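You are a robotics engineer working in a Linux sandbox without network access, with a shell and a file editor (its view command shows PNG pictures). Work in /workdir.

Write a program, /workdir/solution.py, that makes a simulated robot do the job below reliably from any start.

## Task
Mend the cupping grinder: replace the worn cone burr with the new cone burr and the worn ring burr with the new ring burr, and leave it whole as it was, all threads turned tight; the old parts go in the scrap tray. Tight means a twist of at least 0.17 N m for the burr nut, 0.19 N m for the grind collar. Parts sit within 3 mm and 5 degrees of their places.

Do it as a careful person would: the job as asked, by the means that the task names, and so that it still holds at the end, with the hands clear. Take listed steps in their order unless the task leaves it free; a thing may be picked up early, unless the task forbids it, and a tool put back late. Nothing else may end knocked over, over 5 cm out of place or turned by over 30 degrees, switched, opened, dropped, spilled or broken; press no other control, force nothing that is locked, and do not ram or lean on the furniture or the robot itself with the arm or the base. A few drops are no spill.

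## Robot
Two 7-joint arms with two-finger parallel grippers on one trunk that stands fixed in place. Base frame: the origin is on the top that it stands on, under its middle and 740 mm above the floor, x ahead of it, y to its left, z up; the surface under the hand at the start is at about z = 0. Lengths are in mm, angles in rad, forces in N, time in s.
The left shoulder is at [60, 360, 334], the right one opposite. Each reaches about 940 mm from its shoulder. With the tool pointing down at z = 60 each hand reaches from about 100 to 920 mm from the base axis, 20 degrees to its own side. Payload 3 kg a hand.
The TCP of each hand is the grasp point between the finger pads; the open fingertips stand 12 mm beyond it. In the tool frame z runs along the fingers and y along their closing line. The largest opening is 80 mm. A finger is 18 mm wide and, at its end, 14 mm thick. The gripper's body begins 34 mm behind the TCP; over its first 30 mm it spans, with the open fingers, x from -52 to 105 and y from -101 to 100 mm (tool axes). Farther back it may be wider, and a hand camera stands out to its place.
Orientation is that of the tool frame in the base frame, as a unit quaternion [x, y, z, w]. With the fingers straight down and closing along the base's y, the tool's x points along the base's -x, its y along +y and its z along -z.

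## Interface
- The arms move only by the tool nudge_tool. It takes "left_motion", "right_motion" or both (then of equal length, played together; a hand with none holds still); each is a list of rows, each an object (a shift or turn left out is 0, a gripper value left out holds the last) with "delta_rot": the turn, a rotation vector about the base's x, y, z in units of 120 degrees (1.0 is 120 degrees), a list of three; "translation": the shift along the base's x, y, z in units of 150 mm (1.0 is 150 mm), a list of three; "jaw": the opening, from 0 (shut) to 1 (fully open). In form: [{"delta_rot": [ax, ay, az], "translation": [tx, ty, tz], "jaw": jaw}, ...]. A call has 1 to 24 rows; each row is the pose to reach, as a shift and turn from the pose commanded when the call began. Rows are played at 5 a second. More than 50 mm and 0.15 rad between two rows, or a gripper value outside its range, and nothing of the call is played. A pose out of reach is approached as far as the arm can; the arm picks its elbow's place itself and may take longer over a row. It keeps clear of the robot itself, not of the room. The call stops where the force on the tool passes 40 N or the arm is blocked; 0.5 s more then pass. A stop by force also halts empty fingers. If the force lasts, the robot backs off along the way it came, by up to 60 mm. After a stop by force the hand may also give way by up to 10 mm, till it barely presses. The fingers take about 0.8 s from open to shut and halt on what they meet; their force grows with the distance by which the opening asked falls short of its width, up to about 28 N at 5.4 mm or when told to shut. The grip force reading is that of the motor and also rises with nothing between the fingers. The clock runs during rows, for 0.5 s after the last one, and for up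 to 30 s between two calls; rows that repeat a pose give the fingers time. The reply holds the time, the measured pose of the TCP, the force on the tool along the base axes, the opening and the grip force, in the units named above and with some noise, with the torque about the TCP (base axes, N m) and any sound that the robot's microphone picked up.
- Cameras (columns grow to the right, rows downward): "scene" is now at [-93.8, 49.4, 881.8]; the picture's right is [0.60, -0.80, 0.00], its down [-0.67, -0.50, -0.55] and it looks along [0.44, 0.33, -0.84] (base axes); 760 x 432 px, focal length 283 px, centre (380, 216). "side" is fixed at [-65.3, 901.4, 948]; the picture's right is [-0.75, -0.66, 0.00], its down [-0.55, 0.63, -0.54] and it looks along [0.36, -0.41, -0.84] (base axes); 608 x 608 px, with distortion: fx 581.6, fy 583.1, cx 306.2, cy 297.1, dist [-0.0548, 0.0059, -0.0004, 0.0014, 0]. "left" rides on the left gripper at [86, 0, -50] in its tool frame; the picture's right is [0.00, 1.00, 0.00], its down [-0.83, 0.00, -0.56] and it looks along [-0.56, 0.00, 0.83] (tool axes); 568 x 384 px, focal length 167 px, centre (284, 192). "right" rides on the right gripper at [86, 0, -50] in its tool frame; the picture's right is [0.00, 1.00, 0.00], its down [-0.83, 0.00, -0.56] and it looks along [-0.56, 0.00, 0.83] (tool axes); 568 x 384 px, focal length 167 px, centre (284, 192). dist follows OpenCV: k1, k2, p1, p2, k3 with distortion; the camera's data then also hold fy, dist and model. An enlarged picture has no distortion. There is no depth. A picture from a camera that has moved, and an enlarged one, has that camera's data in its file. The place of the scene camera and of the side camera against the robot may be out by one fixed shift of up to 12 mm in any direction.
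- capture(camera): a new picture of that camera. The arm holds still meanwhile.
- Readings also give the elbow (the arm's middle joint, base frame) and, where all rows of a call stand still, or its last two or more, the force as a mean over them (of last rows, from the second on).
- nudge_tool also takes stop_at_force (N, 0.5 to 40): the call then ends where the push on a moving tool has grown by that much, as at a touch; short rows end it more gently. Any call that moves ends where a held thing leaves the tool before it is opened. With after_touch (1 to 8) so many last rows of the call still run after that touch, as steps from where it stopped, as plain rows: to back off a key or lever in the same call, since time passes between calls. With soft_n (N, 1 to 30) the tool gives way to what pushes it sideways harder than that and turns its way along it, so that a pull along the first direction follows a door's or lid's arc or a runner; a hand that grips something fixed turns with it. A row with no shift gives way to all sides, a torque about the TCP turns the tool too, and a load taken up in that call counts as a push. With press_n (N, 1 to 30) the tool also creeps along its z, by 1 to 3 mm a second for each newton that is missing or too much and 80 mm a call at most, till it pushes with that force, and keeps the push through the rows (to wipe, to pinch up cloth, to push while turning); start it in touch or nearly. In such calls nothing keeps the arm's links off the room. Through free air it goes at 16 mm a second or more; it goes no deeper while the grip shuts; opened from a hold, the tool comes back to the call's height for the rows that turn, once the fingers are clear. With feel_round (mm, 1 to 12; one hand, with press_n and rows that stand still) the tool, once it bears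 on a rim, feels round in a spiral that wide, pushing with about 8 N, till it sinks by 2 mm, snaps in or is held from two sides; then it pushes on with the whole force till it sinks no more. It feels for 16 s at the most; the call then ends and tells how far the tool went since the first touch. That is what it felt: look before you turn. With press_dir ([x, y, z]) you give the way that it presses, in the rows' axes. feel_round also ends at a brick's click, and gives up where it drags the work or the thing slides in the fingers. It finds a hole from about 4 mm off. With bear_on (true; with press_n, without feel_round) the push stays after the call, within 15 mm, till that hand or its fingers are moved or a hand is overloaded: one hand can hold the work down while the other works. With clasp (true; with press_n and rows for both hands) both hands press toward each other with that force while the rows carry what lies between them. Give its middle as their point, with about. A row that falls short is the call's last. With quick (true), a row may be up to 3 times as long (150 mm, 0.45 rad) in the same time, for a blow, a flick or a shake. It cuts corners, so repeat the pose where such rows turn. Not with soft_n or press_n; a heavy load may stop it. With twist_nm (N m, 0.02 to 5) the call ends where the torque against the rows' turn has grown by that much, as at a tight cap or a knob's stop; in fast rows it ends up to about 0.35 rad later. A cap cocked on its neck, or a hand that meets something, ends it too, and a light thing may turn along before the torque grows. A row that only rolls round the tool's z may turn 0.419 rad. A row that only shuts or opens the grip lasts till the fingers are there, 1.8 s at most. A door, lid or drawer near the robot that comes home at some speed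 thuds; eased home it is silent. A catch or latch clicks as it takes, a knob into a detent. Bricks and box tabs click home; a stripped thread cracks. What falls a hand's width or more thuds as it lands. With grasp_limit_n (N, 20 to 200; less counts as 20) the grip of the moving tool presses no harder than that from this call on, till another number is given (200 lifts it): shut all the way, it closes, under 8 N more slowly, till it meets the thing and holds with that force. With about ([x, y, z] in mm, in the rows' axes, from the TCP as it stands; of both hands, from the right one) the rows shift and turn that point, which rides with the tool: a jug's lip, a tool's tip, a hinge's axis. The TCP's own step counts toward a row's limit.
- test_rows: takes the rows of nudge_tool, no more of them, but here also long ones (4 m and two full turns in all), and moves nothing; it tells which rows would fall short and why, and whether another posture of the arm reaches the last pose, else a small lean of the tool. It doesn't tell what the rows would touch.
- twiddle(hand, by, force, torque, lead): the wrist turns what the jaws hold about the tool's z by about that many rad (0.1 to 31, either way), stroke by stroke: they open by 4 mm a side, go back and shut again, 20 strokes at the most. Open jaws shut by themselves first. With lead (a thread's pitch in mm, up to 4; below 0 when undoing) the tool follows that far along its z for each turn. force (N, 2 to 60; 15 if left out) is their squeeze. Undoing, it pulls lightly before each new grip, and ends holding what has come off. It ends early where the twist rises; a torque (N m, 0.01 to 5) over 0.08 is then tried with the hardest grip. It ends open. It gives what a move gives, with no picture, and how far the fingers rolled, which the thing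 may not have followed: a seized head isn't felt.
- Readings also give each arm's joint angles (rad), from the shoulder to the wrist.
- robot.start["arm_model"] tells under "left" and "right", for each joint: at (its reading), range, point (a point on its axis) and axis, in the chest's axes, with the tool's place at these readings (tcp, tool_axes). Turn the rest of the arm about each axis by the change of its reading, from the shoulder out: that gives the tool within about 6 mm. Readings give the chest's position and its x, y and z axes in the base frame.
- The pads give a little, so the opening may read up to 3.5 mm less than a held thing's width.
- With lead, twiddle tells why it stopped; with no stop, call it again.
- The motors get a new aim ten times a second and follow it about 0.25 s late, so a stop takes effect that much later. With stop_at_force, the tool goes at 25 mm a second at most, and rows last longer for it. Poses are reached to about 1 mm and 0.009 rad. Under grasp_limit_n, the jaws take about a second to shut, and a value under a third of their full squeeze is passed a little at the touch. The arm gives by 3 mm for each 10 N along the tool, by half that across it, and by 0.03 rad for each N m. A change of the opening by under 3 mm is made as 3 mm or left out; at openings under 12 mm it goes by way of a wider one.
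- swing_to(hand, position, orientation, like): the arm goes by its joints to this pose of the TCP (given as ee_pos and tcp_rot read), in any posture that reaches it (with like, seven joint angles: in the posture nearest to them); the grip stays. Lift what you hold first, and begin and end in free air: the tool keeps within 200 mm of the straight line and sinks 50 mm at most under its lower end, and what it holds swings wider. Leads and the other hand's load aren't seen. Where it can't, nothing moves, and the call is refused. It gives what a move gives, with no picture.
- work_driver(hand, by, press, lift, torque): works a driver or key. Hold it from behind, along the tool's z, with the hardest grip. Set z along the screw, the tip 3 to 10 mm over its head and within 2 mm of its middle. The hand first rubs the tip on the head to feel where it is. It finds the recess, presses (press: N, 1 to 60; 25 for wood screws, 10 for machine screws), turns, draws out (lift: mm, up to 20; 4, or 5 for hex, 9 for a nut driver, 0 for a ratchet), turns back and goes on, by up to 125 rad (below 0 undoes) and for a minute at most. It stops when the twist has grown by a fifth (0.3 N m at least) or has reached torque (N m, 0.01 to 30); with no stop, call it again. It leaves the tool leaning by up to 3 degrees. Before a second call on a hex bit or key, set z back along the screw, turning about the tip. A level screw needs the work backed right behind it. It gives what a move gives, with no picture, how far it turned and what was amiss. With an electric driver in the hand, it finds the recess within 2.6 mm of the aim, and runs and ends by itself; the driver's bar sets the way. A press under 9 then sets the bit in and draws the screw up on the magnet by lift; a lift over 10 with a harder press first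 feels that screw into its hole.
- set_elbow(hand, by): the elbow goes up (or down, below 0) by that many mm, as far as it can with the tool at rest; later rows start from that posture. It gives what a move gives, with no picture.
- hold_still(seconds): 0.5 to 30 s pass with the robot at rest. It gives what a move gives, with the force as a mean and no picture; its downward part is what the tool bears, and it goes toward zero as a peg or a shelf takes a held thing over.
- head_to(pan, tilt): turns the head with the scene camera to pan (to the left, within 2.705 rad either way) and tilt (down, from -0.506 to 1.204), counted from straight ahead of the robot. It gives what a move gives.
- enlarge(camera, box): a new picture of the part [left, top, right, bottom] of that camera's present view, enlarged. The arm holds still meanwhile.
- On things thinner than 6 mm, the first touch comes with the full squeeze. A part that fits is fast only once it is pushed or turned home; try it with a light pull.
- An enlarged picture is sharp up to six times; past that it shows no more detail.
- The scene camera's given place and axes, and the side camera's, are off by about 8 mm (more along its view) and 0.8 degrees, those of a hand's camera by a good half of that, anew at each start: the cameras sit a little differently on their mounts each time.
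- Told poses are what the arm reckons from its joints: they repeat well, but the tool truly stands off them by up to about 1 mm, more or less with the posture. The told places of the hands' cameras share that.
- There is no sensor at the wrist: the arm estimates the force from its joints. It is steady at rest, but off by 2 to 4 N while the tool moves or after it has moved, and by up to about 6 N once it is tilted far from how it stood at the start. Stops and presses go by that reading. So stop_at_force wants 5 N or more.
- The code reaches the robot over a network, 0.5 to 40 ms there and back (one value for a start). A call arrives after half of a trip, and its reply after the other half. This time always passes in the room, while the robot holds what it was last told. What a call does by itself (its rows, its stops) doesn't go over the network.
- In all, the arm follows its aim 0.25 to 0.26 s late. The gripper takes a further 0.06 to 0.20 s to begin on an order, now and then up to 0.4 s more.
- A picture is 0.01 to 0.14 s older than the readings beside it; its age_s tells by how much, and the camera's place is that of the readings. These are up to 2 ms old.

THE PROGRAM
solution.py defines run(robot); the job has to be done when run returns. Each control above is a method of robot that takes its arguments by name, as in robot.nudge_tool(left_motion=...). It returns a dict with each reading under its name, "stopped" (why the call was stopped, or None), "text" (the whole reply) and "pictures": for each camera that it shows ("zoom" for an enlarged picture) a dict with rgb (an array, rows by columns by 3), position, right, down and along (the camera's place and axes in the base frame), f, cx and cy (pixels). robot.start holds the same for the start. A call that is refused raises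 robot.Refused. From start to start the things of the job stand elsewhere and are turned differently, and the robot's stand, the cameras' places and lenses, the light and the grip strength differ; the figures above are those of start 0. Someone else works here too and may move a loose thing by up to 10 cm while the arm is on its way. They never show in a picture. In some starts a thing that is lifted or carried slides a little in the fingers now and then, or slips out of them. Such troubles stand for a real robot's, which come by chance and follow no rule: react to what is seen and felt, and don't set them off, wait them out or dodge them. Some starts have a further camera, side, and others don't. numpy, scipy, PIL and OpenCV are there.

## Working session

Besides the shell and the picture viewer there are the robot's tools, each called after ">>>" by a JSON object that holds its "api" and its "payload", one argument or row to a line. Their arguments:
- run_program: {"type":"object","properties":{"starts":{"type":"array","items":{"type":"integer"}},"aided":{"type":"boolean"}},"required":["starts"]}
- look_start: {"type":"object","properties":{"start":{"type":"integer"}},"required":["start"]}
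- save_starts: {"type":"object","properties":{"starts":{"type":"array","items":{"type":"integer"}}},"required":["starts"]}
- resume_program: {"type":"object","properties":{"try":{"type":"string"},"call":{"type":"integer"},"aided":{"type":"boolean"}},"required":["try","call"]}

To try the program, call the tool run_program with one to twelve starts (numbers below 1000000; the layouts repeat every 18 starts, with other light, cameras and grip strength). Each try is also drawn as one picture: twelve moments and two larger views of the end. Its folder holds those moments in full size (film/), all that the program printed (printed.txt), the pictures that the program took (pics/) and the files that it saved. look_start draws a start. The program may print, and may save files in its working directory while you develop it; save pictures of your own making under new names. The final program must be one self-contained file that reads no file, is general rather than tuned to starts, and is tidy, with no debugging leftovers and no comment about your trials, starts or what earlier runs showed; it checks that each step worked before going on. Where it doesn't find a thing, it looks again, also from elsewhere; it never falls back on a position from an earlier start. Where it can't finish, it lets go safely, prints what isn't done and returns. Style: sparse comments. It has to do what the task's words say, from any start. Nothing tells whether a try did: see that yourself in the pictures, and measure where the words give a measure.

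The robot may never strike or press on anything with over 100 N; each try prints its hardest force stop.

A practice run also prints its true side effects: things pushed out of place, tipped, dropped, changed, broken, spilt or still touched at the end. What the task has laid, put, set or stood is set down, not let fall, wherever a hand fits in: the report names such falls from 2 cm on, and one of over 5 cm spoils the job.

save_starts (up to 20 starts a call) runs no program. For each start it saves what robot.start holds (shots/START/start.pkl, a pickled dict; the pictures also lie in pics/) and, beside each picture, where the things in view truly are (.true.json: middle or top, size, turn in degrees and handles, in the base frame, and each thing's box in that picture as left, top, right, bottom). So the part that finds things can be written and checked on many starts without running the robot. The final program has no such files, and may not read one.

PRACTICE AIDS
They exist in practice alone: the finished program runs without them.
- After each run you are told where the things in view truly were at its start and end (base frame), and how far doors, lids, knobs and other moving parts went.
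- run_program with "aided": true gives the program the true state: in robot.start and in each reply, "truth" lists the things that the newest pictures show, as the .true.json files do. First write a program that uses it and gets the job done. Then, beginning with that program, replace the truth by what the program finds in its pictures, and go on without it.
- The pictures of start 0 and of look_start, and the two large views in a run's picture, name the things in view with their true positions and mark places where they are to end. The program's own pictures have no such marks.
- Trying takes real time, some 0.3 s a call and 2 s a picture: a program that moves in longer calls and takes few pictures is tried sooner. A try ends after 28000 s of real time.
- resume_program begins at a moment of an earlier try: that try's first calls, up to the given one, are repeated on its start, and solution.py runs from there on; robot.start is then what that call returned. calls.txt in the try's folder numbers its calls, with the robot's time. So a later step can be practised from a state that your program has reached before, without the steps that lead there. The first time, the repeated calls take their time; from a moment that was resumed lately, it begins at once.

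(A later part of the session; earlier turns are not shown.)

```bash
cd /workdir && cat src/c_vision.py src/f_room.py
```

```text
# ---------------------------------------------------------------- vision

class View:
    """A picture with its camera; hand is (position, frame, opening) if fingers show in it."""

    def __init__(self, picture, mount=None, hand=None):
        self.image = cv2.GaussianBlur(picture["rgb"].astype(np.float32), (0, 0), 1.0)
        self.f, self.centre = picture["f"], np.array([picture["cx"], picture["cy"]]) - 0.5
        self.size = np.array(self.image.shape[1::-1])
        axes = np.column_stack([picture[key] for key in ("right", "down", "along")])
        self.told = np.array(picture["position"], float), Rotation.from_matrix(axes).as_matrix()
        self.hand = hand
        self.remount(np.zeros(6) if mount is None else mount)

    def remount(self, mount):
        position, axes = self.told
        self.eye = position + axes @ mount[:3]
        self.axes = axes @ Rotation.from_rotvec(mount[3:]).as_matrix()

    def moved(self, rot, shift):
        view = copy.copy(self)
        view.eye, view.axes = rot @ self.eye + shift, rot @ self.axes
        view.told = rot @ self.told[0] + shift, rot @ self.told[1]
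        return view

    def project(self, points):
        local = (points - self.eye) @ self.axes
        return local[..., :2] / np.maximum(local[..., 2:], 1.0) * self.f + self.centre

    def scale(self, point):
        return self.f / max((point - self.eye) @ self.axes[:, 2], 1.0)

    def shows(self, points, border=2):
        pixel = self.project(points)
        return ((pixel > border) & (pixel < self.size - 1 - border)).all(-1)

    def colours(self, pixel):
        grid = np.clip(pixel, -9, 9999).astype(np.float32).reshape(len(pixel), -1, 2)
        found = cv2.remap(self.image, grid, None, cv2.INTER_LINEAR, borderValue=(np.nan,) * 3)
        return found.reshape(pixel.shape[:-1] + (3,))

    def from_above(self, middle, half, step):
        """The picture laid onto the level plane through middle, and the point of each pixel."""
        x, y = (np.arange(-h, h + step, step) for h in np.broadcast_to(half, 2))
        points = middle + np.stack(np.meshgrid(x, y, [0.0], indexing="ij"), -1)[:, :, 0]
        return self.colours(self.project(points)), points

    def behind_fingers(self, points):
        if self.hand is None:
            return np.zeros(len(points), bool)
        position, rot, opening = self.hand
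        start, eye = (points - position) @ rot, (self.eye - position) @ rot
        ray = start[:, None] + np.linspace(0, 0.6, 40)[:, None] * (eye - start)[:, None]
        x, y, z = abs(ray[..., 0]), abs(ray[..., 1]) - opening / 2, ray[..., 2]
        pad = (x < 10) & (z < 13) & (z > -7) & (y > -0.6) & (y < 16)
        stem = (x < 12) & (z <= -7) & (y > 4) & (y < 27)
        return (pad | stem | ((x < 22) & (z < -33))).any(1)

    def edges(self, points, tangents, reach):
        """The edge next to each point, within reach pixels: its pixel, normal and whether it is clear."""
        pixel = self.project(points)
        along = unit(self.project(points + 0.05 * tangents) - pixel)
        normal = along[:, ::-1] * [1, -1]
        steps = np.arange(-np.ceil(reach) - 2, np.ceil(reach) + 2.1, 0.5)
        line = pixel[:, None] + steps[:, None] * normal[:, None]
        strip = sum(self.colours(line + k * along[:, None]) for k in (-2, 0, 2)) / 3
        slope = np.nan_to_num(norm(strip[:, 2:] - strip[:, :-2]))
        left, mid, right = slope[:, :-2], slope[:, 1:-1], slope[:, 2:]
        offset = steps[2:-2] + 0.25 * (right - left) / np.maximum(2 * mid - left - right, 1e-6)
        floor = np.clip(2.5 * np.percentile(slope, 25), 1.2, 3.0)
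        merit = ((mid >= left) & (mid > right) & (mid > floor)) * np.sqrt(mid) * np.exp(-(steps[2:-2] / reach) ** 2)
        best = np.arange(len(points)), merit.argmax(1)
        clear = merit[best] > 0
        return pixel + (offset[best] * clear)[:, None] * normal, normal, clear


def visible(view, part, pose, points, tangents):
    """Those of the part's own points that the camera sees, in the base frame."""
    frame = pose.frame
    eye = (view.eye - pose.foot) @ frame
    steps = np.geomspace(0.8, 2 * part.radius + part.height, 70)
    free = ~part.contains(points[:, None] + steps[:, None] * unit(eye - points)[:, None]).any(1)
    points, tangents = points[free] @ frame.T + pose.foot, tangents[free] @ frame.T
    keep = view.shows(points, 4) & ~view.behind_fingers(points)
    return points[keep], tangents[keep]


def outline(view, part, pose):
    """Points and tangents along the part's rims and flanks."""
    points, tangents = [], []
    for radius, height in part.rims:
        round_ = np.linspace(0, TURN, int(28 + 2 * radius), endpoint=False)
        points.append(radius * heading(round_) + height * UP)
        tangents.append(heading(round_ + np.pi / 2))
    eye = (view.eye - pose.foot) @ pose.frame
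    for (r0, z0), (r1, z1) in zip(part.profile, part.profile[1:]):
        cosine = (r0 + (r1 - r0) * (eye[2] - z0) / max(z1 - z0, 1e-6)) / max(norm(eye[:2]), 1e-6)
        if z1 - z0 > 5 and abs(cosine) < 0.95:
            share = np.linspace(0.1, 0.9, int(4 + (z1 - z0) / 2))[:, None]
            for out in heading(np.arctan2(eye[1], eye[0]) + np.array([1, -1]) * np.arccos(cosine)):
                low, high = r0 * out + z0 * UP, r1 * out + z1 * UP
                points.append(low + share * (high - low))
                tangents.append(np.tile(unit(high - low), (len(share), 1)))
    return visible(view, part, pose, np.concatenate(points), np.concatenate(tangents))


def support(view, points, tangents):
    """The share of the points that lie on an edge."""
    if len(points) < 8:
        return 0.0
    slack = max(1.0, 0.3 * view.scale(points[0]))
    pixel, _, clear = view.edges(points, tangents, slack)
    return float(np.mean(clear * np.exp(-(norm(pixel - view.project(points)) / slack) ** 2)))


def fit(view, part, pose, doubt, frame=np.eye(3)):
    """Draw the outline onto the edges, within the doubt in shift and turn along frame. Gives pose and support."""
    doubt, gone = np.maximum(doubt, 1e-4), np.zeros(6)
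    for reach in (1.6, 1.0, 0.6, 0.4):
        points, tangents = outline(view, part, pose)
        if len(points) < 20:
            return pose, 0.0
        middle = pose.foot + part.face * pose.axis
        reach = max(reach * view.scale(middle), 1.5)
        target, normal, clear = view.edges(points, tangents, reach)
        pixel = view.project(points)
        miss = dot(target - pixel, normal)
        moves = [*frame.T, *(np.cross(axis, points - middle) for axis in frame.T)]
        slope = np.column_stack([dot(view.project(points + 1e-3 * move) - pixel, normal) * 1e3 for move in moves])
        step = np.zeros(6)
        for spread in (1.0, 0.5, 0.25):
            weight = clear / (1 + ((miss - slope @ step) / (spread * reach)) ** 2) / 10
            step = np.linalg.solve(slope.T * weight @ slope + np.diag(doubt ** -2), slope.T * weight @ miss - gone / doubt ** 2)
        gone += step
        rot = Rotation.from_rotvec(frame @ step[3:]).as_matrix()
        pose = pose.moved(rot, middle + frame @ step[:3] - rot @ middle)
    return pose, support(view, *outline(view, part, pose))


def faces(view, part, foot, half, count):
    """Places round foot where the circles of the upright part's face show best."""
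    middle = foot + part.face * UP
    step = float(np.clip(1.2 / view.scale(middle), 0.4, 1.5))
    picture, points = view.from_above(middle, np.add(half, part.radius + 2), step)
    picture = np.sqrt(picture + 8)
    slope = cv2.Sobel(picture, cv2.CV_32F, 0, 1) + 1j * cv2.Sobel(picture, cv2.CV_32F, 1, 0)
    edge = np.nan_to_num((slope ** 2).sum(-1))
    edge /= abs(edge) + 2.0
    ticks = np.arange(-int(part.radius / step) - 2, int(part.radius / step) + 3) * step
    round_ = ticks[:, None] + 1j * ticks
    rings = sum(np.exp(-((abs(round_) - r) / step) ** 2) / r ** 0.5 for r, z in part.rims if z == part.face)
    kernel = rings * np.exp(2j * np.angle(round_)) / rings.sum()
    merit = sum(cv2.filter2D(np.float32(side(edge)), -1, np.float32(side(kernel)), borderType=cv2.BORDER_CONSTANT)
                for side in (np.real, np.imag))
    peaks = (merit >= cv2.dilate(merit, np.ones((7, 7)))) & (merit > 0.12) & (abs(points - middle)[..., :2] <= half).all(-1)
    order = np.argsort(-merit[peaks])[:count]
    return points[peaks][order] - part.face * UP


def colour_of(view, part, pose):
    """The kind of colour of the part's face, judged against what lies round the part."""
    round_ = heading(np.linspace(0, TURN, 48)) @ pose.frame.T
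    face = pose.foot + part.face * pose.axis + (part.rims[0][0] + part.rims[1][0]) / 2 * round_
    ground = np.concatenate([pose.foot + (part.radius + gap) * round_ for gap in (15, 30)])
    face, ground = (view.colours(view.project(points)) for points in (face, ground))
    if np.isnan(face).all() or np.isnan(ground).all():
        return None
    red, green, blue = (np.nanmedian(face, 0) + 4) / (np.nanmedian(ground, 0) + 4)
    if red > 2.0 * blue and green > 1.5 * blue:
        return "brass"
    if red > 1.25 * blue:
        return "amber" if part is HOPPER else "rust"
    return "black" if green < 0.62 else "steel"


def find_upright(view, part, foot, half, check_colour=True, calibrated=True, least=0.42):
    """The best match of the upright part within half of foot, or None."""
    found = [fit(view, part, Pose(place), (2, 2, 0 if calibrated else 3, 0, 0, 0)) for place in faces(view, part, foot, half, 6)]
    for pose, merit in sorted(found, key=lambda match: -match[1]):
        if merit > least and (not check_colour or colour_of(view, part, pose) == part.colour):
            return pose
    return None


def find_lugs(view, part, pose):
    """The pose with the ring's lugs turned to where they show, and how clearly they do."""
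    corners = np.array([(21.5, -3.5, 11), (25, -3.5, 11), (25, 3.5, 11), (21.5, 3.5, 11),
                        (25, -3.5, 5), (25, 3.5, 5), (25, 0, 2)], float)
    start, end = corners[[0, 1, 2, 1, 2, 4, 5]], corners[[1, 2, 3, 4, 5, 6, 6]]
    points = np.concatenate([start + share * (end - start) for share in (0.25, 0.5, 0.75)])
    tangents = np.tile(unit(end - start), (3, 1))
    points, tangents = (np.concatenate([v, v * [-1, -1, 1]]) for v in (points, tangents))
    turned = [Pose(pose.foot, pose.axis, pose.frame @ heading(a)) for a in np.radians(np.arange(180))]
    seen = [visible(view, part, each, points, tangents) for each in turned]
    merit = np.array([support(view, *each) * len(each[0]) for each in seen])
    merit = (merit + (np.roll(merit, 1) + np.roll(merit, -1)) / 2) / 2
    best = int(merit.argmax())
    return turned[best], merit[best] / (np.roll(merit, -best)[8:-7].max() + 1)


def redness(picture):
    red, green, blue = np.moveaxis(np.nan_to_num(picture) + 10, -1, 0)
    return red ** 2 / (green * blue) * np.minimum(blue / green, 1) ** 2


def find_slots(view, axis):
    """The line of the red marks on the grinder's shoulder, which point at the slots."""
    picture, points = view.from_above(at_height(axis, 117), 42, 0.4)
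    offset = (points - axis)[..., :2] @ [1, 1j]
    red = redness(picture)
    ring = (abs(offset) > 25) & (abs(offset) < 40) & ~np.isnan(picture[..., 0])
    marks = offset[ring & (red > 2.5 * np.median(red[ring]))]
    line = (marks ** 2).sum()
    if len(marks) < 60 or abs(line) < 0.9 * (abs(marks) ** 2).sum():
        return None
    return heading(np.angle(line) / 2)


def find_tray(view, near, half):
    """The middle of the red tray and the direction of its long side, or None."""
    step = 1.5
    picture, points = view.from_above(at_height(near, 0.7 * TRAY_RIM), half, step)
    red = redness(picture)
    mask = cv2.morphologyEx(np.uint8(red > 2.2 * np.percentile(red, 25)), cv2.MORPH_CLOSE, np.ones((5, 5)))
    for contour in cv2.findContours(mask, cv2.RETR_EXTERNAL, cv2.CHAIN_APPROX_NONE)[0]:
        middle, sides, angle = cv2.minAreaRect(np.float32(points[contour[:, 0, 1], contour[:, 0, 0], :2]))
        filled = cv2.contourArea(contour) * step ** 2 / TRAY_SIZE.prod()
        if abs(np.sort(sides)[::-1] - TRAY_SIZE - 5).max() < 14 and filled > 0.7:
            return at_height(middle, 0), heading(np.radians(angle + 90 * (sides[1] > sides[0])))
    return None


def find_leaflet(view, axis):
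    """The middle of the leaflet's foot edge and the way it leans back, or None."""
    share = np.linspace(0.03, 0.97, 24)
    rim = np.concatenate([np.column_stack(pair) for side in (0, 1)
                          for pair in ((share, 0 * share + side), (0 * share + side, share))])
    inward = (rim == 0) * 1.0 - (rim == 1)
    rim = (rim - [0.5, 0]) * [LEAFLET_WIDTH, LEAFLET_HEIGHT]
    best = np.array([axis[0] + 125, axis[1], 0.0])
    for span, gap in (((90, 180, 0.42), 16), ((18, 30, 0.08), 7), ((6, 8, 0.025), 3)):
        ticks = np.linspace(-1, 1, 15)
        tried = best + span * np.stack(np.meshgrid(ticks, ticks, ticks), -1).reshape(-1, 3)
        sheet = np.stack([heading(tried[:, 2] + np.pi / 2),
                          heading(tried[:, 2]) * np.sin(LEAFLET_LEAN) + UP * np.cos(LEAFLET_LEAN)], 1)
        inside, outside = (view.colours(view.project((rim + way * inward) @ sheet + (tried * [1, 1, 0])[:, None])).sum(-1)
                           for way in (gap, -gap))
        merit = np.clip(np.nan_to_num(np.log((inside + 30) / (outside + 30))), -0.1, 0.25).mean(1)
        best = tried[merit.argmax()]
    return (at_height(best, 0), heading(best[2])) if merit.max() > 0.08 else None


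def is_bare(view, spot, radius):
    """Whether the view shows nothing but table round spot."""
    picture, points = view.from_above(spot, radius, 2.0)
    level = np.log(cv2.GaussianBlur(picture, (0, 0), 1.0) + 10)
    rough = norm(np.hypot(*np.gradient(level, axis=(0, 1))))[norm(points - spot) < radius]
    return bool((rough < 0.09).all())


def find_held(view, part, pose):
    """The pose of the part between the fingers, which it may have slid in, and the support."""
    position, rot, _ = view.hand
    return fit(view, part, pose, (2, 0.5, 2, 0.01, 0.05, 0), rot)


def solve_mount(views, part, pose):
    """How the hand camera truly sits, from several views of one part; also the part's pose."""
    seen = [fit(view, part, first, (3, 3, 4, 0, 0, 0))[0] for view, first in views]
    state, doubt = np.zeros(8), np.array([3, 3, 3, 0.007, 0.007, 0.007, 30, 30])
    for _ in range(2):
        pairs = []
        for (view, _), each in zip(views, seen):
            points, tangents = outline(view, part, each)
            pixel, normal, clear = view.edges(points, tangents, 2.5)
            pairs.append((view, points[clear] - each.foot, pixel[clear], normal[clear]))

        def misses(x):
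            out = [x / doubt]
            for view, points, pixel, normal in pairs:
                view.remount(x[:6])
                out.append(dot(view.project(points + pose.foot + at_height(x[6:], 0)) - pixel, normal))
            return np.concatenate(out)

        state = least_squares(misses, state, x_scale=doubt, loss="soft_l1").x
        error = np.median(abs(misses(state)))
        found = Pose(pose.foot + at_height(state[6:], 0))
        seen = [fit(view, part, found, (1, 1, 1, 0, 0, 0))[0] for view, _ in views]
    return state[:6], found, error


# ---------------------------------------------------------------- the room

TABLE = solid((0, 0, -50), (2000, 2000, 50))
MAST = [solid((15, 0, 50), (85, 60, 50)), solid((-50, 0, 435), (0, 0, 440), spin(heading(np.pi / 2), -0.115), disc=35),
        solid((-90, 0, 890), ball=120)]


class Room:
    """The robot with its latest readings, and what is known of the things round it."""

    def __init__(self, robot):
        self.robot, self.readings = robot, dict(robot.start)
        self.arms = [Arm(self, name) for name in ("left", "right")]
        self.active = None
        self.rng = np.random.default_rng(0)
        self.axis = self.leaflet = self.tray = self.slots = None
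        self.poses = {}     # of the parts that stand somewhere
        self.views = []     # of the table

    def call(self, control, **arguments):
        try:
            reply = getattr(self.robot, control)(**arguments)
        except self.robot.Refused as refusal:
            raise Trouble(f"{control} was refused: {refusal}") from refusal
        self.readings.update(reply)
        return reply

    def enlarge(self, name, camera, point, radius):
        half = np.clip(radius * camera.scale(point) / camera.size[1], 1 / 12, 0.5) * camera.size
        middle = np.clip(camera.project(point) + 0.5, half, camera.size - half)
        box = np.clip([middle - half, middle + half], 0, camera.size)
        return self.call("enlarge", camera=name, box=box.ravel().tolist())["pictures"]["zoom"]

    def use(self, arm):
        """Let arm work, with the other one out of its way."""
        if self.active not in (None, arm):
            self.active.park()
        self.active = arm

    def on_grinder(self, pose):
        return pose.foot[2] > 100 and norm((pose.foot - self.axis)[:2]) < 30

    def things(self, at_grinder=False, apart=None):
        """Solids for all that stands on the table, but for what the hand is to work at."""
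        if self.axis is None:
            return [solid((660, 0, 150), (450, 1000, 150))]
        solids = [solid(self.axis, (0, 0, 102), disc=37, ball=14), solid(self.axis, (72, 58, 10)),
                  solid(self.axis + [-65, 0, 65], (25, 16, 35))]
        if not at_grinder:
            solids.append(column(self.axis, 25, 163))
        for part, pose in self.poses.items():
            if part is not apart and not (at_grinder and self.on_grinder(pose)):
                solids.append(solid(pose.foot + pose.axis * part.height / 2, (0, 0, part.height / 2), pose.frame, part.radius))
        if self.tray:
            middle, along = self.tray
            frame = Pose(middle, UP, along).frame
            for wall in np.array([(1, 0), (-1, 0), (0, 1), (0, -1)]):
                solids.append(solid(middle + frame @ [*(wall * (TRAY_SIZE / 2 - 2)), TRAY_RIM / 2],
                                    [*np.where(wall, 2, TRAY_SIZE / 2), TRAY_RIM / 2], frame))
        front, back = self.leaflet or (self.axis + [85, 0, 0], heading(0.0))
        frame = Pose(front, UP, back).frame @ spin(heading(np.pi / 2), LEAFLET_LEAN)
        solids.append(solid(front + frame @ [90, 0, LEAFLET_HEIGHT / 2],
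                            (90, LEAFLET_WIDTH / (2 if self.leaflet else 1), LEAFLET_HEIGHT / 2), frame))
        return solids + [solid((front[0] + 400, 0, 1000), (200, 2000, 1000))]

    def obstacles(self, arm, at_grinder=False, apart=None):
        """Solids for all that the arm may hit; the other arm counts as parked if it is the one at work."""
        other = next(each for each in self.arms if each is not arm)
        centres, radii = other.chain.balls(other.parked if other is self.active else other.joints)
        links = [solid(centre, ball=radius + 8) for centre, radius in zip(centres[0], radii)]
        return [TABLE, *MAST, *other.stand, *links, *self.things(at_grinder, apart)]

    def furniture(self):
        return [*MAST, *self.arms[0].stand, *self.arms[1].stand, *self.things()]

    def cells(self, centre, radius, step):
        """Free points of the table round centre, nearest first."""
        ticks = np.arange(-(radius // step), radius // step + 1) * step
        cells = at_height(centre, 0) + np.stack(np.meshgrid(ticks, ticks, [0.0]), -1).reshape(-1, 3)
        cells = cells[np.argsort(norm(cells - centre))]
        free = distances(cells + 12 * UP, self.furniture()) > 2
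        return cells[free & (norm((cells - centre)[:, :2]) < radius) & (cells[:, 0] > -40) & (cells[:, 0] < self.axis[0] + 190)]

    def in_sight(self, camera, cells, solids):
        """Which cells the camera sees from not too far aside, with nothing in between."""
        good = camera.shows(cells, 15) & (angle_between(unit(camera.eye - cells), UP) < 0.8)
        rays = cells[good, None] + np.linspace(0.08, 1, 20)[:, None] * (camera.eye - cells[good])[:, None]
        good[good] = distances(rays, solids).min(1, initial=np.inf) > 6
        return good

    def oversee(self, cells):
        """Take a hand to where its camera sees the first of the cells and many others."""
        options, solids = [], self.furniture()
        for yaw in np.arange(8) * TURN / 8 + self.rng.uniform(0, TURN):
            for ahead in (-70, 40, 160):
                position, rot = at_height(cells[0] - ahead * heading(yaw), 360), tool_down(yaw)
                seen = self.in_sight(self.active.lens.moved(rot, position), cells[:150], solids)
                if seen[0]:
                    options.append((position, rot, -4 * seen.mean()))
        for arm in sorted(self.arms, key=lambda each: each is not self.active):
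            if arm.postures(options, self.obstacles(arm), arm.opening, 0):
                self.use(arm)
                arm.travel(options)
                return

    def sweep(self, centre, radius):
        """Views that together show the table round centre, each with the spot it aims at."""
        def seen_now():
            arm = self.active
            centres, radii = arm.chain.balls(arm.joints)
            links = [solid(each, ball=size) for each, size in zip(centres[0, :LINKS], radii)]
            return self.in_sight(arm.camera, cells, self.furniture() + links)

        cells = self.cells(centre, radius, 30)
        while len(cells):
            seen = seen_now() if self.active.position[2] > 300 else np.zeros(len(cells), bool)
            if not seen[0] and seen.sum() < 12:
                with suppress(OutOfReach):
                    self.oversee(cells)
                seen = seen_now()
                hidden = ~seen & (norm(cells - cells[0]) < 50)
                cells, seen = cells[~hidden], seen[~hidden]
            if seen.any():
                near = seen & (norm(cells - cells[seen][0]) < 230)
                spot = cells[near].mean(0)
                view = self.active.look(spot, 170)
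                self.views.append(view)
                yield view, spot
                done = seen & view.shows(cells, 35)
                done[np.flatnonzero(seen)[norm(cells[seen] - spot).argmin()]] = True
                cells = cells[~done]

    def free_spot(self, part, arms, shun):
        """A bare place for the part that the arms reach well."""
        spots = self.cells(self.axis, 335, 20)
        solids = self.furniture() + [column(place, 30, 30) for place in shun]
        if self.tray:
            solids.append(column(self.tray[0], 45, 20))
        gap = np.minimum(*(distances(spots + z * UP, solids) for z in (8, 60))) - part.radius
        cost = (np.maximum(95 - gap, 0) / 30) ** 2 + np.maximum(35 - gap, 0) + norm(spots - self.axis) / 150
        for arm in arms:
            cost += (np.maximum(abs(norm(spots - arm.base) - 510) - 170, 0) / 20) ** 2
        spots = spots[np.argsort(cost + np.maximum(120 - spots[:, 0], 0))]
        return next((spot for spot in spots[:120] if any(is_bare(view, spot, part.radius + 15) for view in self.views)),
                    spots[0])
```

```bash
cd /workdir && cat src/g_job.py dev/aid.py dev/build.sh
```

```text
# ---------------------------------------------------------------- the job

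HOVER = 50.0
YAWS = np.arange(24) * TURN / 24


class Job:
    def __init__(self, robot):
        self.room = Room(robot)
        self.shunned = []

    # ---- finding things

    def find_grinder(self):
        room = self.room
        for arm in room.arms:
            arm.park()
        first = room.readings["head pan, tilt"]
        for pan, tilt in (first, (0.0, 1.0), (0.7, 1.0), (-0.7, 1.0)):
            room.call("head_to", pan=pan, tilt=tilt)
            wide = View(room.call("capture", camera="scene")["pictures"]["scene"])
            middle = wide.eye + wide.axes[:, 2] * (LID.seat - wide.eye[2]) / wide.axes[2, 2]
            for aside in (0, 300, -300):
                spot = middle + aside * wide.axes[:, 0] + 60 * unit(at_height(wide.axes[:, 2], 0))
                view = View(room.enlarge("scene", wide, spot, 240))
                pose = find_upright(view, LID, at_height(spot, LID.seat), 300, calibrated=False)
                if pose:
                    return at_height(pose.foot, 0)
        raise Trouble("the grinder was not found")

    def set_axis(self, axis, parts):
        self.room.axis = at_height(axis, 0)
        for part in parts:
            self.room.poses[part] = Pose(at_height(axis, part.seat))

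    def calibrate(self, arm, part):
        """Learn how the hand's camera sits, from views of one part from all sides."""
        pose, views = self.room.poses[part], []
        for rise, yaw in ((50, 0), (50, 2.1), (130, 2.1), (130, -2.1), (50, -2.1), (130, 0)):
            above = pose.foot + (part.grip + rise) * UP
            try:
                arm.travel([(above, tool_down(yaw + turn, lean), abs(turn) + 9 * abs(lean))
                            for turn in (0, 0.4, -0.4) for lean in (0, 0.35, -0.35)])
            except OutOfReach:
                continue
            view = arm.look(pose.foot + part.face * UP, part.radius + (25 if views else 50))
            seen = find_upright(view, part, pose.foot, 20 if views else 45, False, False)
            if seen:
                views.append((view, seen))
                pose = Pose(at_height(seen.foot, pose.foot[2]), lug=pose.lug)
        if len(views) < 3:
            raise Trouble(f"the {part.name} does not show well enough")
        arm.mount, self.room.poses[part], _ = solve_mount(views, part, pose)
        arm.lens.remount(arm.mount)

    def search(self, parts, centre, tray=False):
        """Look over the table, from ever new places, till the parts and the tray are found."""
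        room, missing = self.room, list(parts)
        for part in parts:
            room.poses.pop(part, None)
        for radius in (470, 470, 700):
            for view, spot in room.sweep(centre, radius):
                for part in list(missing):
                    pose = find_upright(view, part, spot, 280, calibrated=room.active.mount is not None)
                    if pose:
                        room.poses[part] = Pose(at_height(pose.foot, 0))
                        missing.remove(part)
                if tray:
                    room.tray = find_tray(view, spot, 330)
                    tray = room.tray is None
                if not missing and not tray:
                    return
        raise Trouble("not found: " + ", ".join([part.name for part in missing] + ["scrap tray"] * tray))

    def survey(self):
        room = self.room
        self.set_axis(self.find_grinder(), TAKE_OFF)
        lid = room.poses[LID]
        costs = {arm: self.effort(arm, LID, lid, self.grasps(LID, lid)) for arm in room.arms}
        for arm in sorted(room.arms, key=costs.get, reverse=True):
            if costs[arm] < 4 or arm is min(costs, key=costs.get):
                room.use(arm)
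                self.calibrate(arm, LID)
                self.set_axis(room.poses[LID].foot, TAKE_OFF)
                arm.axis = room.axis
        room.leaflet = find_leaflet(room.active.look(room.axis, np.inf), room.axis)
        self.search([NEW_CONE, NEW_RING], room.axis, tray=True)

    # ---- taking

    def grasps(self, part, pose):
        """Ways to take the upright part, as (position, frame, cost)."""
        leans = (0,) if self.room.on_grinder(pose) or part.wall else (0, 0.3, -0.3, 0.5, -0.5, 0.65, -0.65)
        options = []
        for yaw in YAWS:
            for lean in leans:
                rot = tool_down(yaw, lean)
                cost = 4 * (lean != 0) + 4 * abs(lean) + part.lugs * 12 * max(abs(pose.lug @ rot[:, 1]) - 0.55, 0)
                options.append((pose.foot + (part.grip + 4 * abs(lean)) * UP - part.wall * rot[:, 1], rot, cost))
        return options

    def effort(self, arm, part, pose, options):
        """How awkward the best of the options is for the arm; infinite if it has none."""
        ranked = arm.postures(options, self.room.obstacles(arm, self.room.on_grinder(pose), part), part.width + 8, HOVER)
        return ranked[0][0] if ranked else np.inf

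    def serves(self, arm, part, goal):
        """The arm's effort to put the part at goal."""
        if self.room.on_grinder(goal) and arm.axis is None:
            return np.inf
        place = goal.foot + part.grip * UP
        return self.effort(arm, part, goal, [(place - part.wall * rot[:, 1], rot, 0) for rot in map(tool_down, YAWS)])

    def arm_for(self, part, goal):
        def cost(arm):
            onward = min(self.serves(arm, part, goal), 12) if goal else 0
            return self.effort(arm, part, pose, self.grasps(part, pose)) + onward + (arm is not self.room.active)

        pose = self.room.poses[part]
        return min(self.room.arms, key=cost)

    def inspect(self, arm, part, pose, half=20):
        """The part's pose as the hand's camera sees it near pose, or None."""
        view = arm.look(pose.foot + (part.face - 6) * UP, part.radius + half)
        seen = find_upright(view, part, pose.foot, half, False)
        if seen and part.lugs:
            seen = Pose(seen.foot, lug=self.room.slots) if self.room.on_grinder(seen) else find_lugs(view, part, seen)[0]
        return seen

    def sight(self, part, goal):
        """Bring an open hand over the part and see where it is now. Gives arm, position and frame."""
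        room = self.room
        for _ in range(6):
            arm = self.arm_for(part, goal)
            room.use(arm)
            if arm.mount is None:
                self.calibrate(arm, part)
            pose = room.poses[part]
            position, rot, _ = arm.travel(self.grasps(part, pose), HOVER, part.gape, room.on_grinder(pose), part)
            if part is WORN_RING and room.slots is None:
                room.slots = find_slots(arm.look(at_height(room.axis, 125), 55), room.axis)
                if room.slots is None:
                    raise Trouble("the marks of the slots do not show")
            seen = self.inspect(arm, part, pose)
            if seen is None:
                self.search([part], pose.foot)
                continue
            room.poses[part] = seen
            if norm(seen.foot - pose.foot) < 5 and (not part.lugs or abs(seen.lug @ pose.lug) > 0.97):
                return arm, position + seen.foot - pose.foot, rot
        raise Trouble(f"the {part.name} cannot be seen well")

    def take(self, part, goal):
        """Grip the part, undo it if it is screwed on, and lift it clear. Gives the arm."""
        room = self.room
        for _ in range(4):
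            arm, position, rot = self.sight(part, goal)
            pose = room.poses[part]
            screwed = part.pitch and room.on_grinder(pose)
            arm.grip(part.gape)
            if screwed:
                arm.roll(-arm.roll_left(-1))
                rot = tool_down(yaw_of(arm.rot))
            arm.reach(position + 22 * UP, rot, 1.0)
            if not arm.sink(position[2], 4) or arm.position[2] < position[2] + 2:
                arm.reach(position, rot)
                arm.grip(0)
                if part.fits(arm.opening):
                    break
                arm.grip(part.gape)
            arm.move((position[2] + HOVER - arm.position[2]) * UP)
        else:
            raise Trouble(f"the {part.name} cannot be gripped")
        held = pose.moved(arm.rot.T, -arm.rot.T @ arm.position)
        held.foot[1] = part.wall
        if screwed:
            self.unscrew(arm, part)
        arm.part, arm.held = part, held
        del room.poses[part]
        clear = part.entry + 25 if room.on_grinder(pose) else pose.foot[2] + HOVER
        arm.move((clear - arm.carried.foot[2]) * UP, step=12)
        self.check_hold(arm)
        return arm

    def unscrew(self, arm, part):
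        """Turn the gripped part, stroke by stroke, till it follows a light pull."""
        place = arm.position
        while place[2] < part.entry + part.grip + 5:
            angle = arm.roll_left(1)
            arm.roll(angle, part.pitch)
            place[2] += part.pitch * angle / TURN
            before = arm.position[2]
            arm.move(4 * UP, step=2, settle=2)
            if arm.position[2] > before + 2.8:
                return
            arm.move(-4 * UP)
            self.regrip(arm, part, place, -1)
        raise Trouble(f"the {part.name} does not come off")

    def regrip(self, arm, part, place, way):
        """Let go, wind the wrist that way, and grip again at place."""
        arm.grip(part.gape)
        arm.roll(way * arm.roll_left(way))
        arm.reach(place, tool_down(yaw_of(arm.rot)))
        arm.grip(0)
        if not part.fits(arm.opening):
            raise Trouble(f"the {part.name} is not between the fingers")

    def check_hold(self, arm):
        """See that the part is still held, and how it sits in the fingers."""
        part, pose = arm.part, arm.carried
        if not part.fits(arm.opening):
            arm.part = None
            raise Dropped(part, pose.foot)
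        view = arm.look(pose.foot + part.height / 2 * pose.axis, np.hypot(part.radius, part.height / 2) + 8)
        seen, _ = find_held(view, part, pose)
        arm.held = seen.moved(arm.rot.T, -arm.rot.T @ arm.position)

    # ---- putting

    def aim(self, arm, goal, rot):
        """The tool's pose, near rot, that has the held part upright at goal."""
        rot = swivel(rot @ arm.held.axis, UP) @ rot
        if arm.part.lugs and self.room.on_grinder(goal):
            rot = spin(UP, wrap(angle_about(UP, rot @ arm.held.lug, goal.lug), np.pi)) @ rot
        return goal.foot - rot @ arm.held.foot, rot

    def bring(self, arm, goal, rise):
        """Carry the held part to rise over goal and see how it sits then."""
        options = [(*self.aim(arm, goal, tool_down(yaw)), 0) for yaw in YAWS]
        arm.travel(options, rise, arm.part.width + 7, self.room.on_grinder(goal))
        self.check_hold(arm)

    def release(self, arm, rise):
        part, pose = arm.part, arm.carried
        arm.grip(part.width + 8 + 10 * bool(part.wall))
        arm.part, self.room.poses[part] = None, pose
        arm.move(rise * UP, step=15)

    def set_down(self, arm, spot):
        """Stand the held part on spot; tells whether there was room for it."""
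        part, goal = arm.part, Pose(spot)
        self.bring(arm, goal, HOVER)
        position, rot = self.aim(arm, goal, arm.rot)
        arm.reach(position + 30 * UP, rot, 1.5)
        if not arm.sink(position[2] + 4, 4) or arm.position[2] < position[2] + 6:
            arm.sink(position[2] - 4)
        if arm.position[2] > position[2] + 4:
            arm.move(30 * UP)
            return False
        self.release(arm, HOVER)
        pose = self.room.poses[part]
        seen = self.inspect(arm, part, Pose(at_height(pose.foot, spot[2]), lug=pose.lug))
        if seen is None:
            raise Dropped(part, spot)
        self.room.poses[part] = seen
        return True

    def lay_aside(self, arm, takers):
        for _ in range(10):
            spot = self.room.free_spot(arm.part, takers, self.shunned)
            with suppress(OutOfReach):
                if all(self.serves(each, arm.part, Pose(spot)) < 4 for each in takers) and self.set_down(arm, spot):
                    return
            self.shunned.append(spot)
        raise Trouble(f"there is no room for the {arm.part.name}")

    def insert(self, arm):
        """Lower the held part onto the grinder till it bears."""
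        part = arm.part
        goal = Pose(at_height(arm.axis, part.seat), lug=self.room.slots)
        self.bring(arm, goal, part.entry + 25 - part.seat)
        if part.pitch:
            arm.roll(arm.roll_left(1))
        for _ in range(3):
            position, rot = self.aim(arm, goal, arm.rot)
            arm.reach(position + (part.entry + 5 - part.seat) * UP, rot, 0.4)
            arm.sink(position[2] - 3)
            if arm.position[2] < position[2] + part.leeway:
                return
            arm.move((position[2] + part.entry + 15 - part.seat - arm.position[2]) * UP)
            self.check_hold(arm)
        raise Trouble(f"the {part.name} does not go on")

    def screw_on(self, arm):
        part = arm.part
        place = at_height(arm.axis, arm.position[2])
        ahead = (arm.carried.foot[2] - part.seat) / part.pitch * TURN
        while ahead > -3 * TURN:
            if arm.roll_left(-1) < 0.5:
                self.regrip(arm, part, place, 1)
            fast = ahead - 2.0 / part.pitch * TURN
            before = arm.rot
            if fast > 0.5:
                angle = min(fast, arm.roll_left(-1))
                arm.roll(-angle, part.pitch)
            else:
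                angle = min(2.4, arm.roll_left(-1))
                if arm.roll(-angle, part.pitch, 0.1, twist_nm=0.45):
                    angle = -turn_of(arm.rot @ before.T)[2]
                    loaded = arm.twist
                    arm.grip(part.gape)
                    if loaded - arm.twist > 0.25:
                        return
                    arm.grip(0)
            ahead -= angle
            place[2] = max(place[2] - part.pitch * angle / TURN, part.seat + part.grip)
        raise Trouble(f"the {part.name} does not get tight")

    # ---- the steps

    def fetch(self, part, goal):
        """Get the part upright into a hand that can take it to goal, setting it down on the way if need be."""
        for _ in range(4):
            arm = self.take(part, goal)
            serves = self.serves(arm, part, goal) < np.inf
            if serves and angle_between(arm.held.axis, -UP) < 0.15:
                return arm
            self.lay_aside(arm, [arm] if serves else self.room.arms)
        raise Trouble(f"no hand gets a good hold of the {part.name}")

    def remove(self, part):
        arm = self.take(part, None)
        self.lay_aside(arm, [arm])

    def scrap(self, part):
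        middle, along = self.room.tray
        frame, free = Pose(middle, UP, along).frame, np.maximum(TRAY_SIZE / 2 - part.radius - 18, 0)
        spots = [middle + frame @ [*(free * way), TRAY_FLOOR] for way in product((1, -1), (0, 1, -1))]
        spots = [Pose(spot) for spot in spots if distances(spot + 10 * UP, self.room.things()) > part.radius + 6]
        goal = min(spots, key=lambda spot: min(self.serves(arm, part, spot) for arm in self.room.arms))
        if not self.set_down(self.fetch(part, goal), goal.foot):
            raise Trouble("the scrap tray is not free")

    def install(self, part):
        seat = Pose(at_height(self.room.axis, part.seat), lug=self.room.slots)
        arm = self.fetch(part, seat)
        self.insert(arm)
        if part.pitch:
            self.screw_on(arm)
        self.release(arm, HOVER)
        self.room.poses[part] = seat
        self.inspect(arm, part, seat)

    def work(self):
        self.survey()
        for part in TAKE_OFF:
            (self.scrap if part.colour == "rust" else self.remove)(part)
        for part in PUT_ON:
            self.install(part)
        self.room.active.park()


def run(robot):
    Job(robot).work()
import pickle, time, traceback
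np.set_printoptions(precision=2, suppress=True, linewidth=200)
OVERRIDE = True
import builtins
LOG = open('log.txt', 'w', buffering=1)
def print(*a): builtins.print(*a, file=LOG)
D = dict(n=0, truth=[], rec=[], known={}, t0=time.time())
PARTS = {p.name: p for p in TAKE_OFF + PUT_ON}
def f1(v): return '[' + ' '.join('%.1f' % x for x in v) + ']'
def f2(v): return '[' + ' '.join('%.2f' % x for x in v) + ']'
_call = Room.call
def call(self, control, **a):
    D['n'] += 1; D['room'] = self
    try: r = _call(self, control, **a)
    except Trouble as e:
        print(f"  #{D['n']} REFUSED {e}"); raise
    if 'pictures' in r and r['pictures']:
        D['truth'] = r.get('truth') or []
        for t in D['truth']: D['known'][t['name']] = t
    if control in ('nudge_tool', 'swing_to'):
        h = a.get('hand') or ('left' if 'left_motion' in a else 'right'); arm = [x for x in self.arms if x.name == h][0]
        extra = [l for l in r['text'].split('\n') if l and not l.startswith(('left_', 'right_', 'chest', 'head pan', 'time', 'left joints', 'right joints', 'stopped in', 'stops so far'))]
        if control == 'swing_to': what = 'swing e=' + f1(arm.position - a['position']) + ' dq=%.2f' % abs(arm.joints - a['like']).max()
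        else:
            rows = a[h + '_motion']; x = rows[-1]
            what = f"n{len(rows)} d={f1(np.array(x['translation'])*150)} rz={x['delta_rot'][2]*TURN/3:.2f}" + (f" jaw={x['jaw']*80:.0f}" if 'jaw' in x else '') + ''.join(f' {k}={v}' for k, v in a.items() if 'motion' not in k)
        print(f"  #{D['n']} t={r['time']:.0f} {h[0]} {what} p={f1(arm.position)} yaw={yaw_of(arm.rot):.2f} tilt={angle_between(arm.rot[:,2],-UP):.3f} F={f1(arm.read('contact_force'))} Tz={arm.twist:.2f} o={arm.opening} m={arm.chain.margin(arm.joints):.2f}",
              'STOP ' + r['stopped'][:90] if r['stopped'] else '', ' | '.join(extra)[:200])
    return r
Room.call = call
_init = View.__init__
def init(self, picture, mount=None, hand=None):
    _init(self, picture, mount, hand); self.n, self.truth, self.mount = D['n'], D['truth'], mount
    self.cam = D['room'].active.name if hand is not None else 'scene'
View.__init__ = init
def tr(view, name): return next((t for t in view.truth if t['name'] == name), None)
def rec(kind, view, **k): D['rec'].append(dict(kind=kind, n=view.n, cam=view.cam, hand=view.hand, mount=view.mount, truth=view.truth, known=dict(D['known']), **k))
def pd(p): return (p.foot.copy(), p.axis.copy(), p.lug.copy())
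def say(t): return 'not listed' if t is None else f"{t['centre']} yaw={t['yaw']} tilt={t['tilt']}"
_up = find_upright
def find_upright(view, part, foot, half, *a, **k):
    r = _up(view, part, foot, half, *a, **k); t = tr(view, part.name)
    rec('upright', view, part=part.name, foot=foot.copy(), half=half, a=a, k=k)
    T = at_height(t['centre'], t['centre'][2] - part.height / 2) if t else None
    if r or t: print(f"  V{view.n} {part.name} half={half} got={f1(r.foot) if r else None} truth={say(t)} err={f1(r.foot - T) if r and t else ''}")
    if not OVERRIDE or D.get('cal'): 
        if r or not OVERRIDE: return r
    if t is None: return None if half > 50 else r
    if abs(T - foot)[:2].max() < half and t['tilt'] < 8 and view.shows(T + part.face * UP, 10):
        return r if r and norm((r.foot - T)[:2]) < 1.2 else Pose(at_height(T, foot[2]))
_lugs = find_lugs
def find_lugs(view, part, pose):
    r = _lugs(view, part, pose); t = tr(view, part.name); rec('lugs', view, part=part.name, pose=pd(pose))
    print(f"  V{view.n} lugs {np.degrees(np.arctan2(r[0].lug[1], r[0].lug[0])) % 180:.0f} k={r[1]:.1f} truth={t and t['yaw'] % 180}")
    return (Pose(pose.foot, pose.axis, heading(np.radians(t['yaw']))), 9) if OVERRIDE and t else r
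_held = find_held
def find_held(view, part, pose):
    r = _held(view, part, pose); t = tr(view, part.name); rec('held', view, part=part.name, pose=pd(pose)); R = view.hand[1]
    mid = lambda p: p.foot + p.axis * part.height / 2
    off = (t['centre'] - mid(pose)) if t else np.zeros(3)
    print(f"  V{view.n} held {part.name} moved={f1((mid(r[0]) - mid(pose)) @ R)} tilt={np.degrees(r[0].tilt):.1f} (was {np.degrees(pose.tilt):.1f}) s={r[1]:.2f} truth moved={f1(off @ R)} {say(t)} lug={np.degrees(np.arctan2(pose.lug[1], pose.lug[0])):.0f}")
    if OVERRIDE: return (pose.moved(np.eye(3), off) if norm(off) > 1.8 else pose), 1
    return r
_slots = find_slots
def find_slots(view, axis):
    r = _slots(view, axis); rec('slots', view, axis=axis); print(f"  V{view.n} slots", r)
    return heading(np.pi / 2) if OVERRIDE else r
_tray = find_tray
def find_tray(view, near, half):
    r = _tray(view, near, half); t = tr(view, 'scrap tray'); rec('tray', view, near=near, half=half)
    if r or t: print(f"  V{view.n} tray", r and (f1(r[0]), round(np.degrees(np.arctan2(r[1][1], r[1][0]))) % 180), t and (t['top'], t['yaw'] % 180))
    if OVERRIDE: return (at_height(t['top'], 0), heading(np.radians(t['yaw']))) if t and view.shows(np.array(t['top']), 30) else None
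    return r
_leaf = find_leaflet
def find_leaflet(view, axis):
    r = _leaf(view, axis); t = D['known'].get('grinder leaflet'); rec('leaflet', view, axis=axis)
    print(f"  V{view.n} leaflet", r and (f1(r[0] + 96.5 * r[1]), round(np.degrees(np.arctan2(r[1][1], r[1][0]))) - 90), say(t))
    return r
_mount = solve_mount
def solve_mount(views, part, pose):
    r = _mount(views, part, pose); t = D['known'].get(part.name)
    print(f"  MOUNT {f2(r[0] * [1, 1, 1, 100, 100, 100])} at={f2(r[1].foot)} truth={say(t)} err={r[2]:.2f} views={[v.n for v, _ in views]}")
    D['rec'].append(dict(kind='mount', ns=[v.n for v, _ in views], part=part.name, mount=r[0], cam=views[0][0].cam, known=dict(D['known'])))
    if OVERRIDE and norm((r[1].foot - t['centre'])[:2]) > 1.2: return r[0], Pose(at_height(t['centre'], pose.foot[2])), r[2]
    return r
def traced(name):
    f = getattr(Job, name)
    def g(self, *a, **k):
        print(f"{name} {[getattr(x, 'name', None) or (f1(x) if isinstance(x, np.ndarray) else '') for x in a]} #{D['n']} real={time.time() - D['t0']:.0f} cpu={time.process_time():.0f}")
        D['cal'] = name == 'calibrate'
        try: return f(self, *a, **k)
        finally: D['cal'] = False
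    setattr(Job, name, g)
for _n in ('calibrate', 'search', 'take', 'set_down', 'insert', 'screw_on', 'unscrew', 'remove', 'scrap', 'install'): traced(_n)
_run = run
def run(robot):
    try: _run(robot); builtins.print('FINISHED', D['n'], 'real', round(time.time() - D['t0']))
    except Exception as e:
        print(''.join(traceback.format_exc().split('\n', 1)[1:])[-900:]); builtins.print('FAILED', D['n'], repr(e))
    pickle.dump(D['rec'], open('rec.pkl', 'wb'))
#!/bin/bash
# build.sh [extra dev files]: src + extras -> solution.py ; src -> dev/core.py
cd /workdir
python3 - "$@" <<'P'
import sys,glob
t='\n\n\n'.join(open(f).read().strip('\n') for f in sorted(glob.glob('src/*.py')))+'\n'
open('dev/core.py','w').write(t)
open('solution.py','w').write(t+''.join('\n\n'+open('dev/'+f).read() for f in sys.argv[1:]))
P
python3 -m py_compile solution.py
```

```bash
cd /workdir && for s in 19 22 25 26 29 34; do echo "== $s"; tail -n 6 runs/014_start$s/log.txt | cut -c1-420; tail -n 2 runs/014_start$s/calls.txt | cut -c1-400; done
```

```text
== 19
    try: r = _call(self, control, **a)
             ~~~~~^^^^^^^^^^^^^^^^^^^^
  File "solution.py", line 792, in call
    raise Trouble(f"{control} was refused: {refusal}") from refusal
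<run_path>.Trouble: swing_to was refused: it found no way there; nothing moved

127 182.3 s nudge_tool
128 182.3 s enlarge
== 22
    try: r = _call(self, control, **a)
             ~~~~~^^^^^^^^^^^^^^^^^^^^
  File "solution.py", line 792, in call
    raise Trouble(f"{control} was refused: {refusal}") from refusal
<run_path>.Trouble: swing_to was refused: it found no way there; nothing moved

134 185.1 s swing_to
135 187.7 s swing_to
== 25
    try: r = _call(self, control, **a)
             ~~~~~^^^^^^^^^^^^^^^^^^^^
  File "solution.py", line 792, in call
    raise Trouble(f"{control} was refused: {refusal}") from refusal
<run_path>.Trouble: swing_to was refused: it found no way there; nothing moved

81 98.5 s enlarge
82 100.3 s swing_to
== 26
    try: r = _call(self, control, **a)
             ~~~~~^^^^^^^^^^^^^^^^^^^^
  File "solution.py", line 792, in call
    raise Trouble(f"{control} was refused: {refusal}") from refusal
<run_path>.Trouble: swing_to was refused: it found no way there; nothing moved

229 336.3 s nudge_tool
230 336.4 s enlarge
== 29
    try: r = _call(self, control, **a)
             ~~~~~^^^^^^^^^^^^^^^^^^^^
  File "solution.py", line 792, in call
    raise Trouble(f"{control} was refused: {refusal}") from refusal
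<run_path>.Trouble: swing_to was refused: it found no way there; nothing moved

265 361.3 s nudge_tool
266 361.4 s enlarge
== 34
    try: r = _call(self, control, **a)
             ~~~~~^^^^^^^^^^^^^^^^^^^^
  File "solution.py", line 792, in call
    raise Trouble(f"{control} was refused: {refusal}") from refusal
<run_path>.Trouble: swing_to was refused: it found no way there; nothing moved

9 26.0 s swing_to
10 28.1 s swing_to
```

```bash
cd /workdir && for s in 19 22 25 26 29 34; do echo "== $s"; grep -B4 REFUSED runs/014_start$s/log.txt | cut -c1-260; done; ls runs/014_start19; cat runs/014_start34/calls.txt
```

```text
== 19
  #126 t=181 r n2 d=[0.0 0.0 0.0] rz=0.00 jaw=0 p=[306.3 50.2 153.3] yaw=-2.10 tilt=0.002 F=[-1.4 -0.6 -0.3] Tz=0.13 o=43.7 m=0.55  
  #127 t=182 r n6 d=[0.0 0.0 61.0] rz=0.00 p=[306.2 49.4 214.2] yaw=-2.09 tilt=0.002 F=[-1.0 0.4 -2.1] Tz=-0.05 o=43.7 m=0.47  
  V128 held worn ring burr moved=[1.7 0.5 -1.1] tilt=0.2 (was 0.0) s=0.79 truth moved=[-0.1 0.1 -0.1] [306.0, 49.0, 201.0] yaw=-90.0 tilt=0 lug=90
set_down ['right', '[255.0 -232.4 4.0]'] #128 real=262 cpu=12
  #129 REFUSED swing_to was refused: it found no way there; nothing moved
== 22
  V133 held worn ring burr moved=[1.3 -0.1 -0.6] tilt=0.3 (was 0.0) s=0.85 truth moved=[-0.1 0.8 -0.2] [357.0, 99.0, 201.0] yaw=-90.0 tilt=0 lug=90
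set_down ['right', '[332.8 -219.6 4.0]'] #133 real=255 cpu=12
  #134 t=185 r swing e=[0.1 0.4 -0.3] dq=0.10 p=[355.9 100.0 264.9] yaw=-2.10 tilt=0.004 F=[0.0 0.9 -2.4] Tz=0.11 o=43.3 m=0.49  
  #135 t=188 r swing e=[-0.0 -0.4 -0.4] dq=0.01 p=[479.6 29.8 191.1] yaw=2.34 tilt=0.656 F=[1.2 0.5 0.2] Tz=0.14 o=43.3 m=0.72  
  #136 REFUSED swing_to was refused: it found no way there; nothing moved
== 25
  #80 t=98 r n3 d=[0.0 0.0 36.0] rz=0.00 p=[355.5 56.6 267.2] yaw=0.00 tilt=0.008 F=[0.6 0.6 -1.1] Tz=-0.12 o=2.0 m=0.76  
  V81 held bean hopper moved=[0.6 -0.4 0.0] tilt=0.6 (was 0.1) s=0.24 truth moved=[-0.3 0.8 0.0] [356.0, 100.0, 232.0] yaw=-90.0 tilt=0 lug=0
set_down ['right', '[215.7 -39.7 0.0]'] #81 real=127 cpu=7
  #82 t=100 r swing e=[-0.1 0.1 0.3] dq=0.01 p=[320.4 7.0 400.3] yaw=-0.00 tilt=0.003 F=[0.0 0.2 -1.1] Tz=-0.11 o=2.0 m=0.78  
  #83 REFUSED swing_to was refused: it found no way there; nothing moved
== 26
  #228 t=335 l n2 d=[0.0 0.0 0.0] rz=0.00 jaw=0 p=[305.1 49.3 153.4] yaw=0.53 tilt=0.004 F=[-0.1 1.1 -0.6] Tz=0.19 o=17.0 m=0.29  
  #229 t=336 l n5 d=[0.0 0.0 58.0] rz=0.00 p=[304.5 50.2 211.6] yaw=0.53 tilt=0.004 F=[-2.2 1.5 -3.2] Tz=0.00 o=17.0 m=0.33  
  V230 held worn cone burr moved=[1.3 -0.2 -1.1] tilt=1.0 (was 0.0) s=0.80 truth moved=[-1.0 -0.9 0.2] [306.0, 50.0, 198.0] yaw=-90.0 tilt=0 lug=-0
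set_down ['left', '[174.2 -274.9 4.0]'] #230 real=489 cpu=17
  #231 REFUSED swing_to was refused: it found no way there; nothing moved
== 29
  #264 t=360 l n2 d=[0.0 0.0 0.0] rz=0.00 jaw=0 p=[311.9 521.1 24.5] yaw=3.14 tilt=0.003 F=[0.9 -0.5 0.9] Tz=-0.08 o=17.1 m=0.31  
  #265 t=361 l n5 d=[0.0 0.0 50.0] rz=0.00 p=[311.5 521.2 74.4] yaw=3.14 tilt=0.002 F=[1.1 0.1 0.2] Tz=0.10 o=17.1 m=0.19  
  V266 held new cone burr moved=[1.6 -0.7 -0.9] tilt=0.6 (was 0.1) s=0.82 truth moved=[-0.0 0.2 -0.1] [312.0, 521.0, 61.0] yaw=172.0 tilt=0 lug=0
insert ['left'] #266 real=520 cpu=21
  #267 REFUSED swing_to was refused: it found no way there; nothing moved
== 34
calibrate ['right', 'hopper lid'] #7 real=14 cpu=1
  #8 t=24 r swing e=[-0.3 -0.4 -0.1] dq=0.02 p=[310.8 -684.2 451.2] yaw=-0.92 tilt=0.006 F=[-0.2 -0.7 -0.4] Tz=-0.01 o=79.9 m=0.79  
  #9 t=26 r swing e=[0.0 -0.4 -0.5] dq=0.02 p=[394.9 -301.3 399.5] yaw=-0.65 tilt=0.004 F=[0.1 0.7 0.0] Tz=0.12 o=79.9 m=0.50  
  #10 t=28 r swing e=[-0.6 0.3 0.5] dq=0.03 p=[484.7 14.4 427.5] yaw=-0.50 tilt=0.054 F=[-0.1 0.3 -0.5] Tz=-0.05 o=79.9 m=0.83  
  #11 REFUSED swing_to was refused: it found no way there; nothing moved
calls.txt
film
film.png
log.txt
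pics
printed.txt
rec.pkl
solution.py
1 3.1 s swing_to
2 5.0 s swing_to
3 7.6 s swing_to
4 11.3 s swing_to
5 12.3 s head_to
6 12.3 s capture
7 12.3 s enlarge
8 23.7 s swing_to
9 26.0 s swing_to
10 28.1 s swing_to
```

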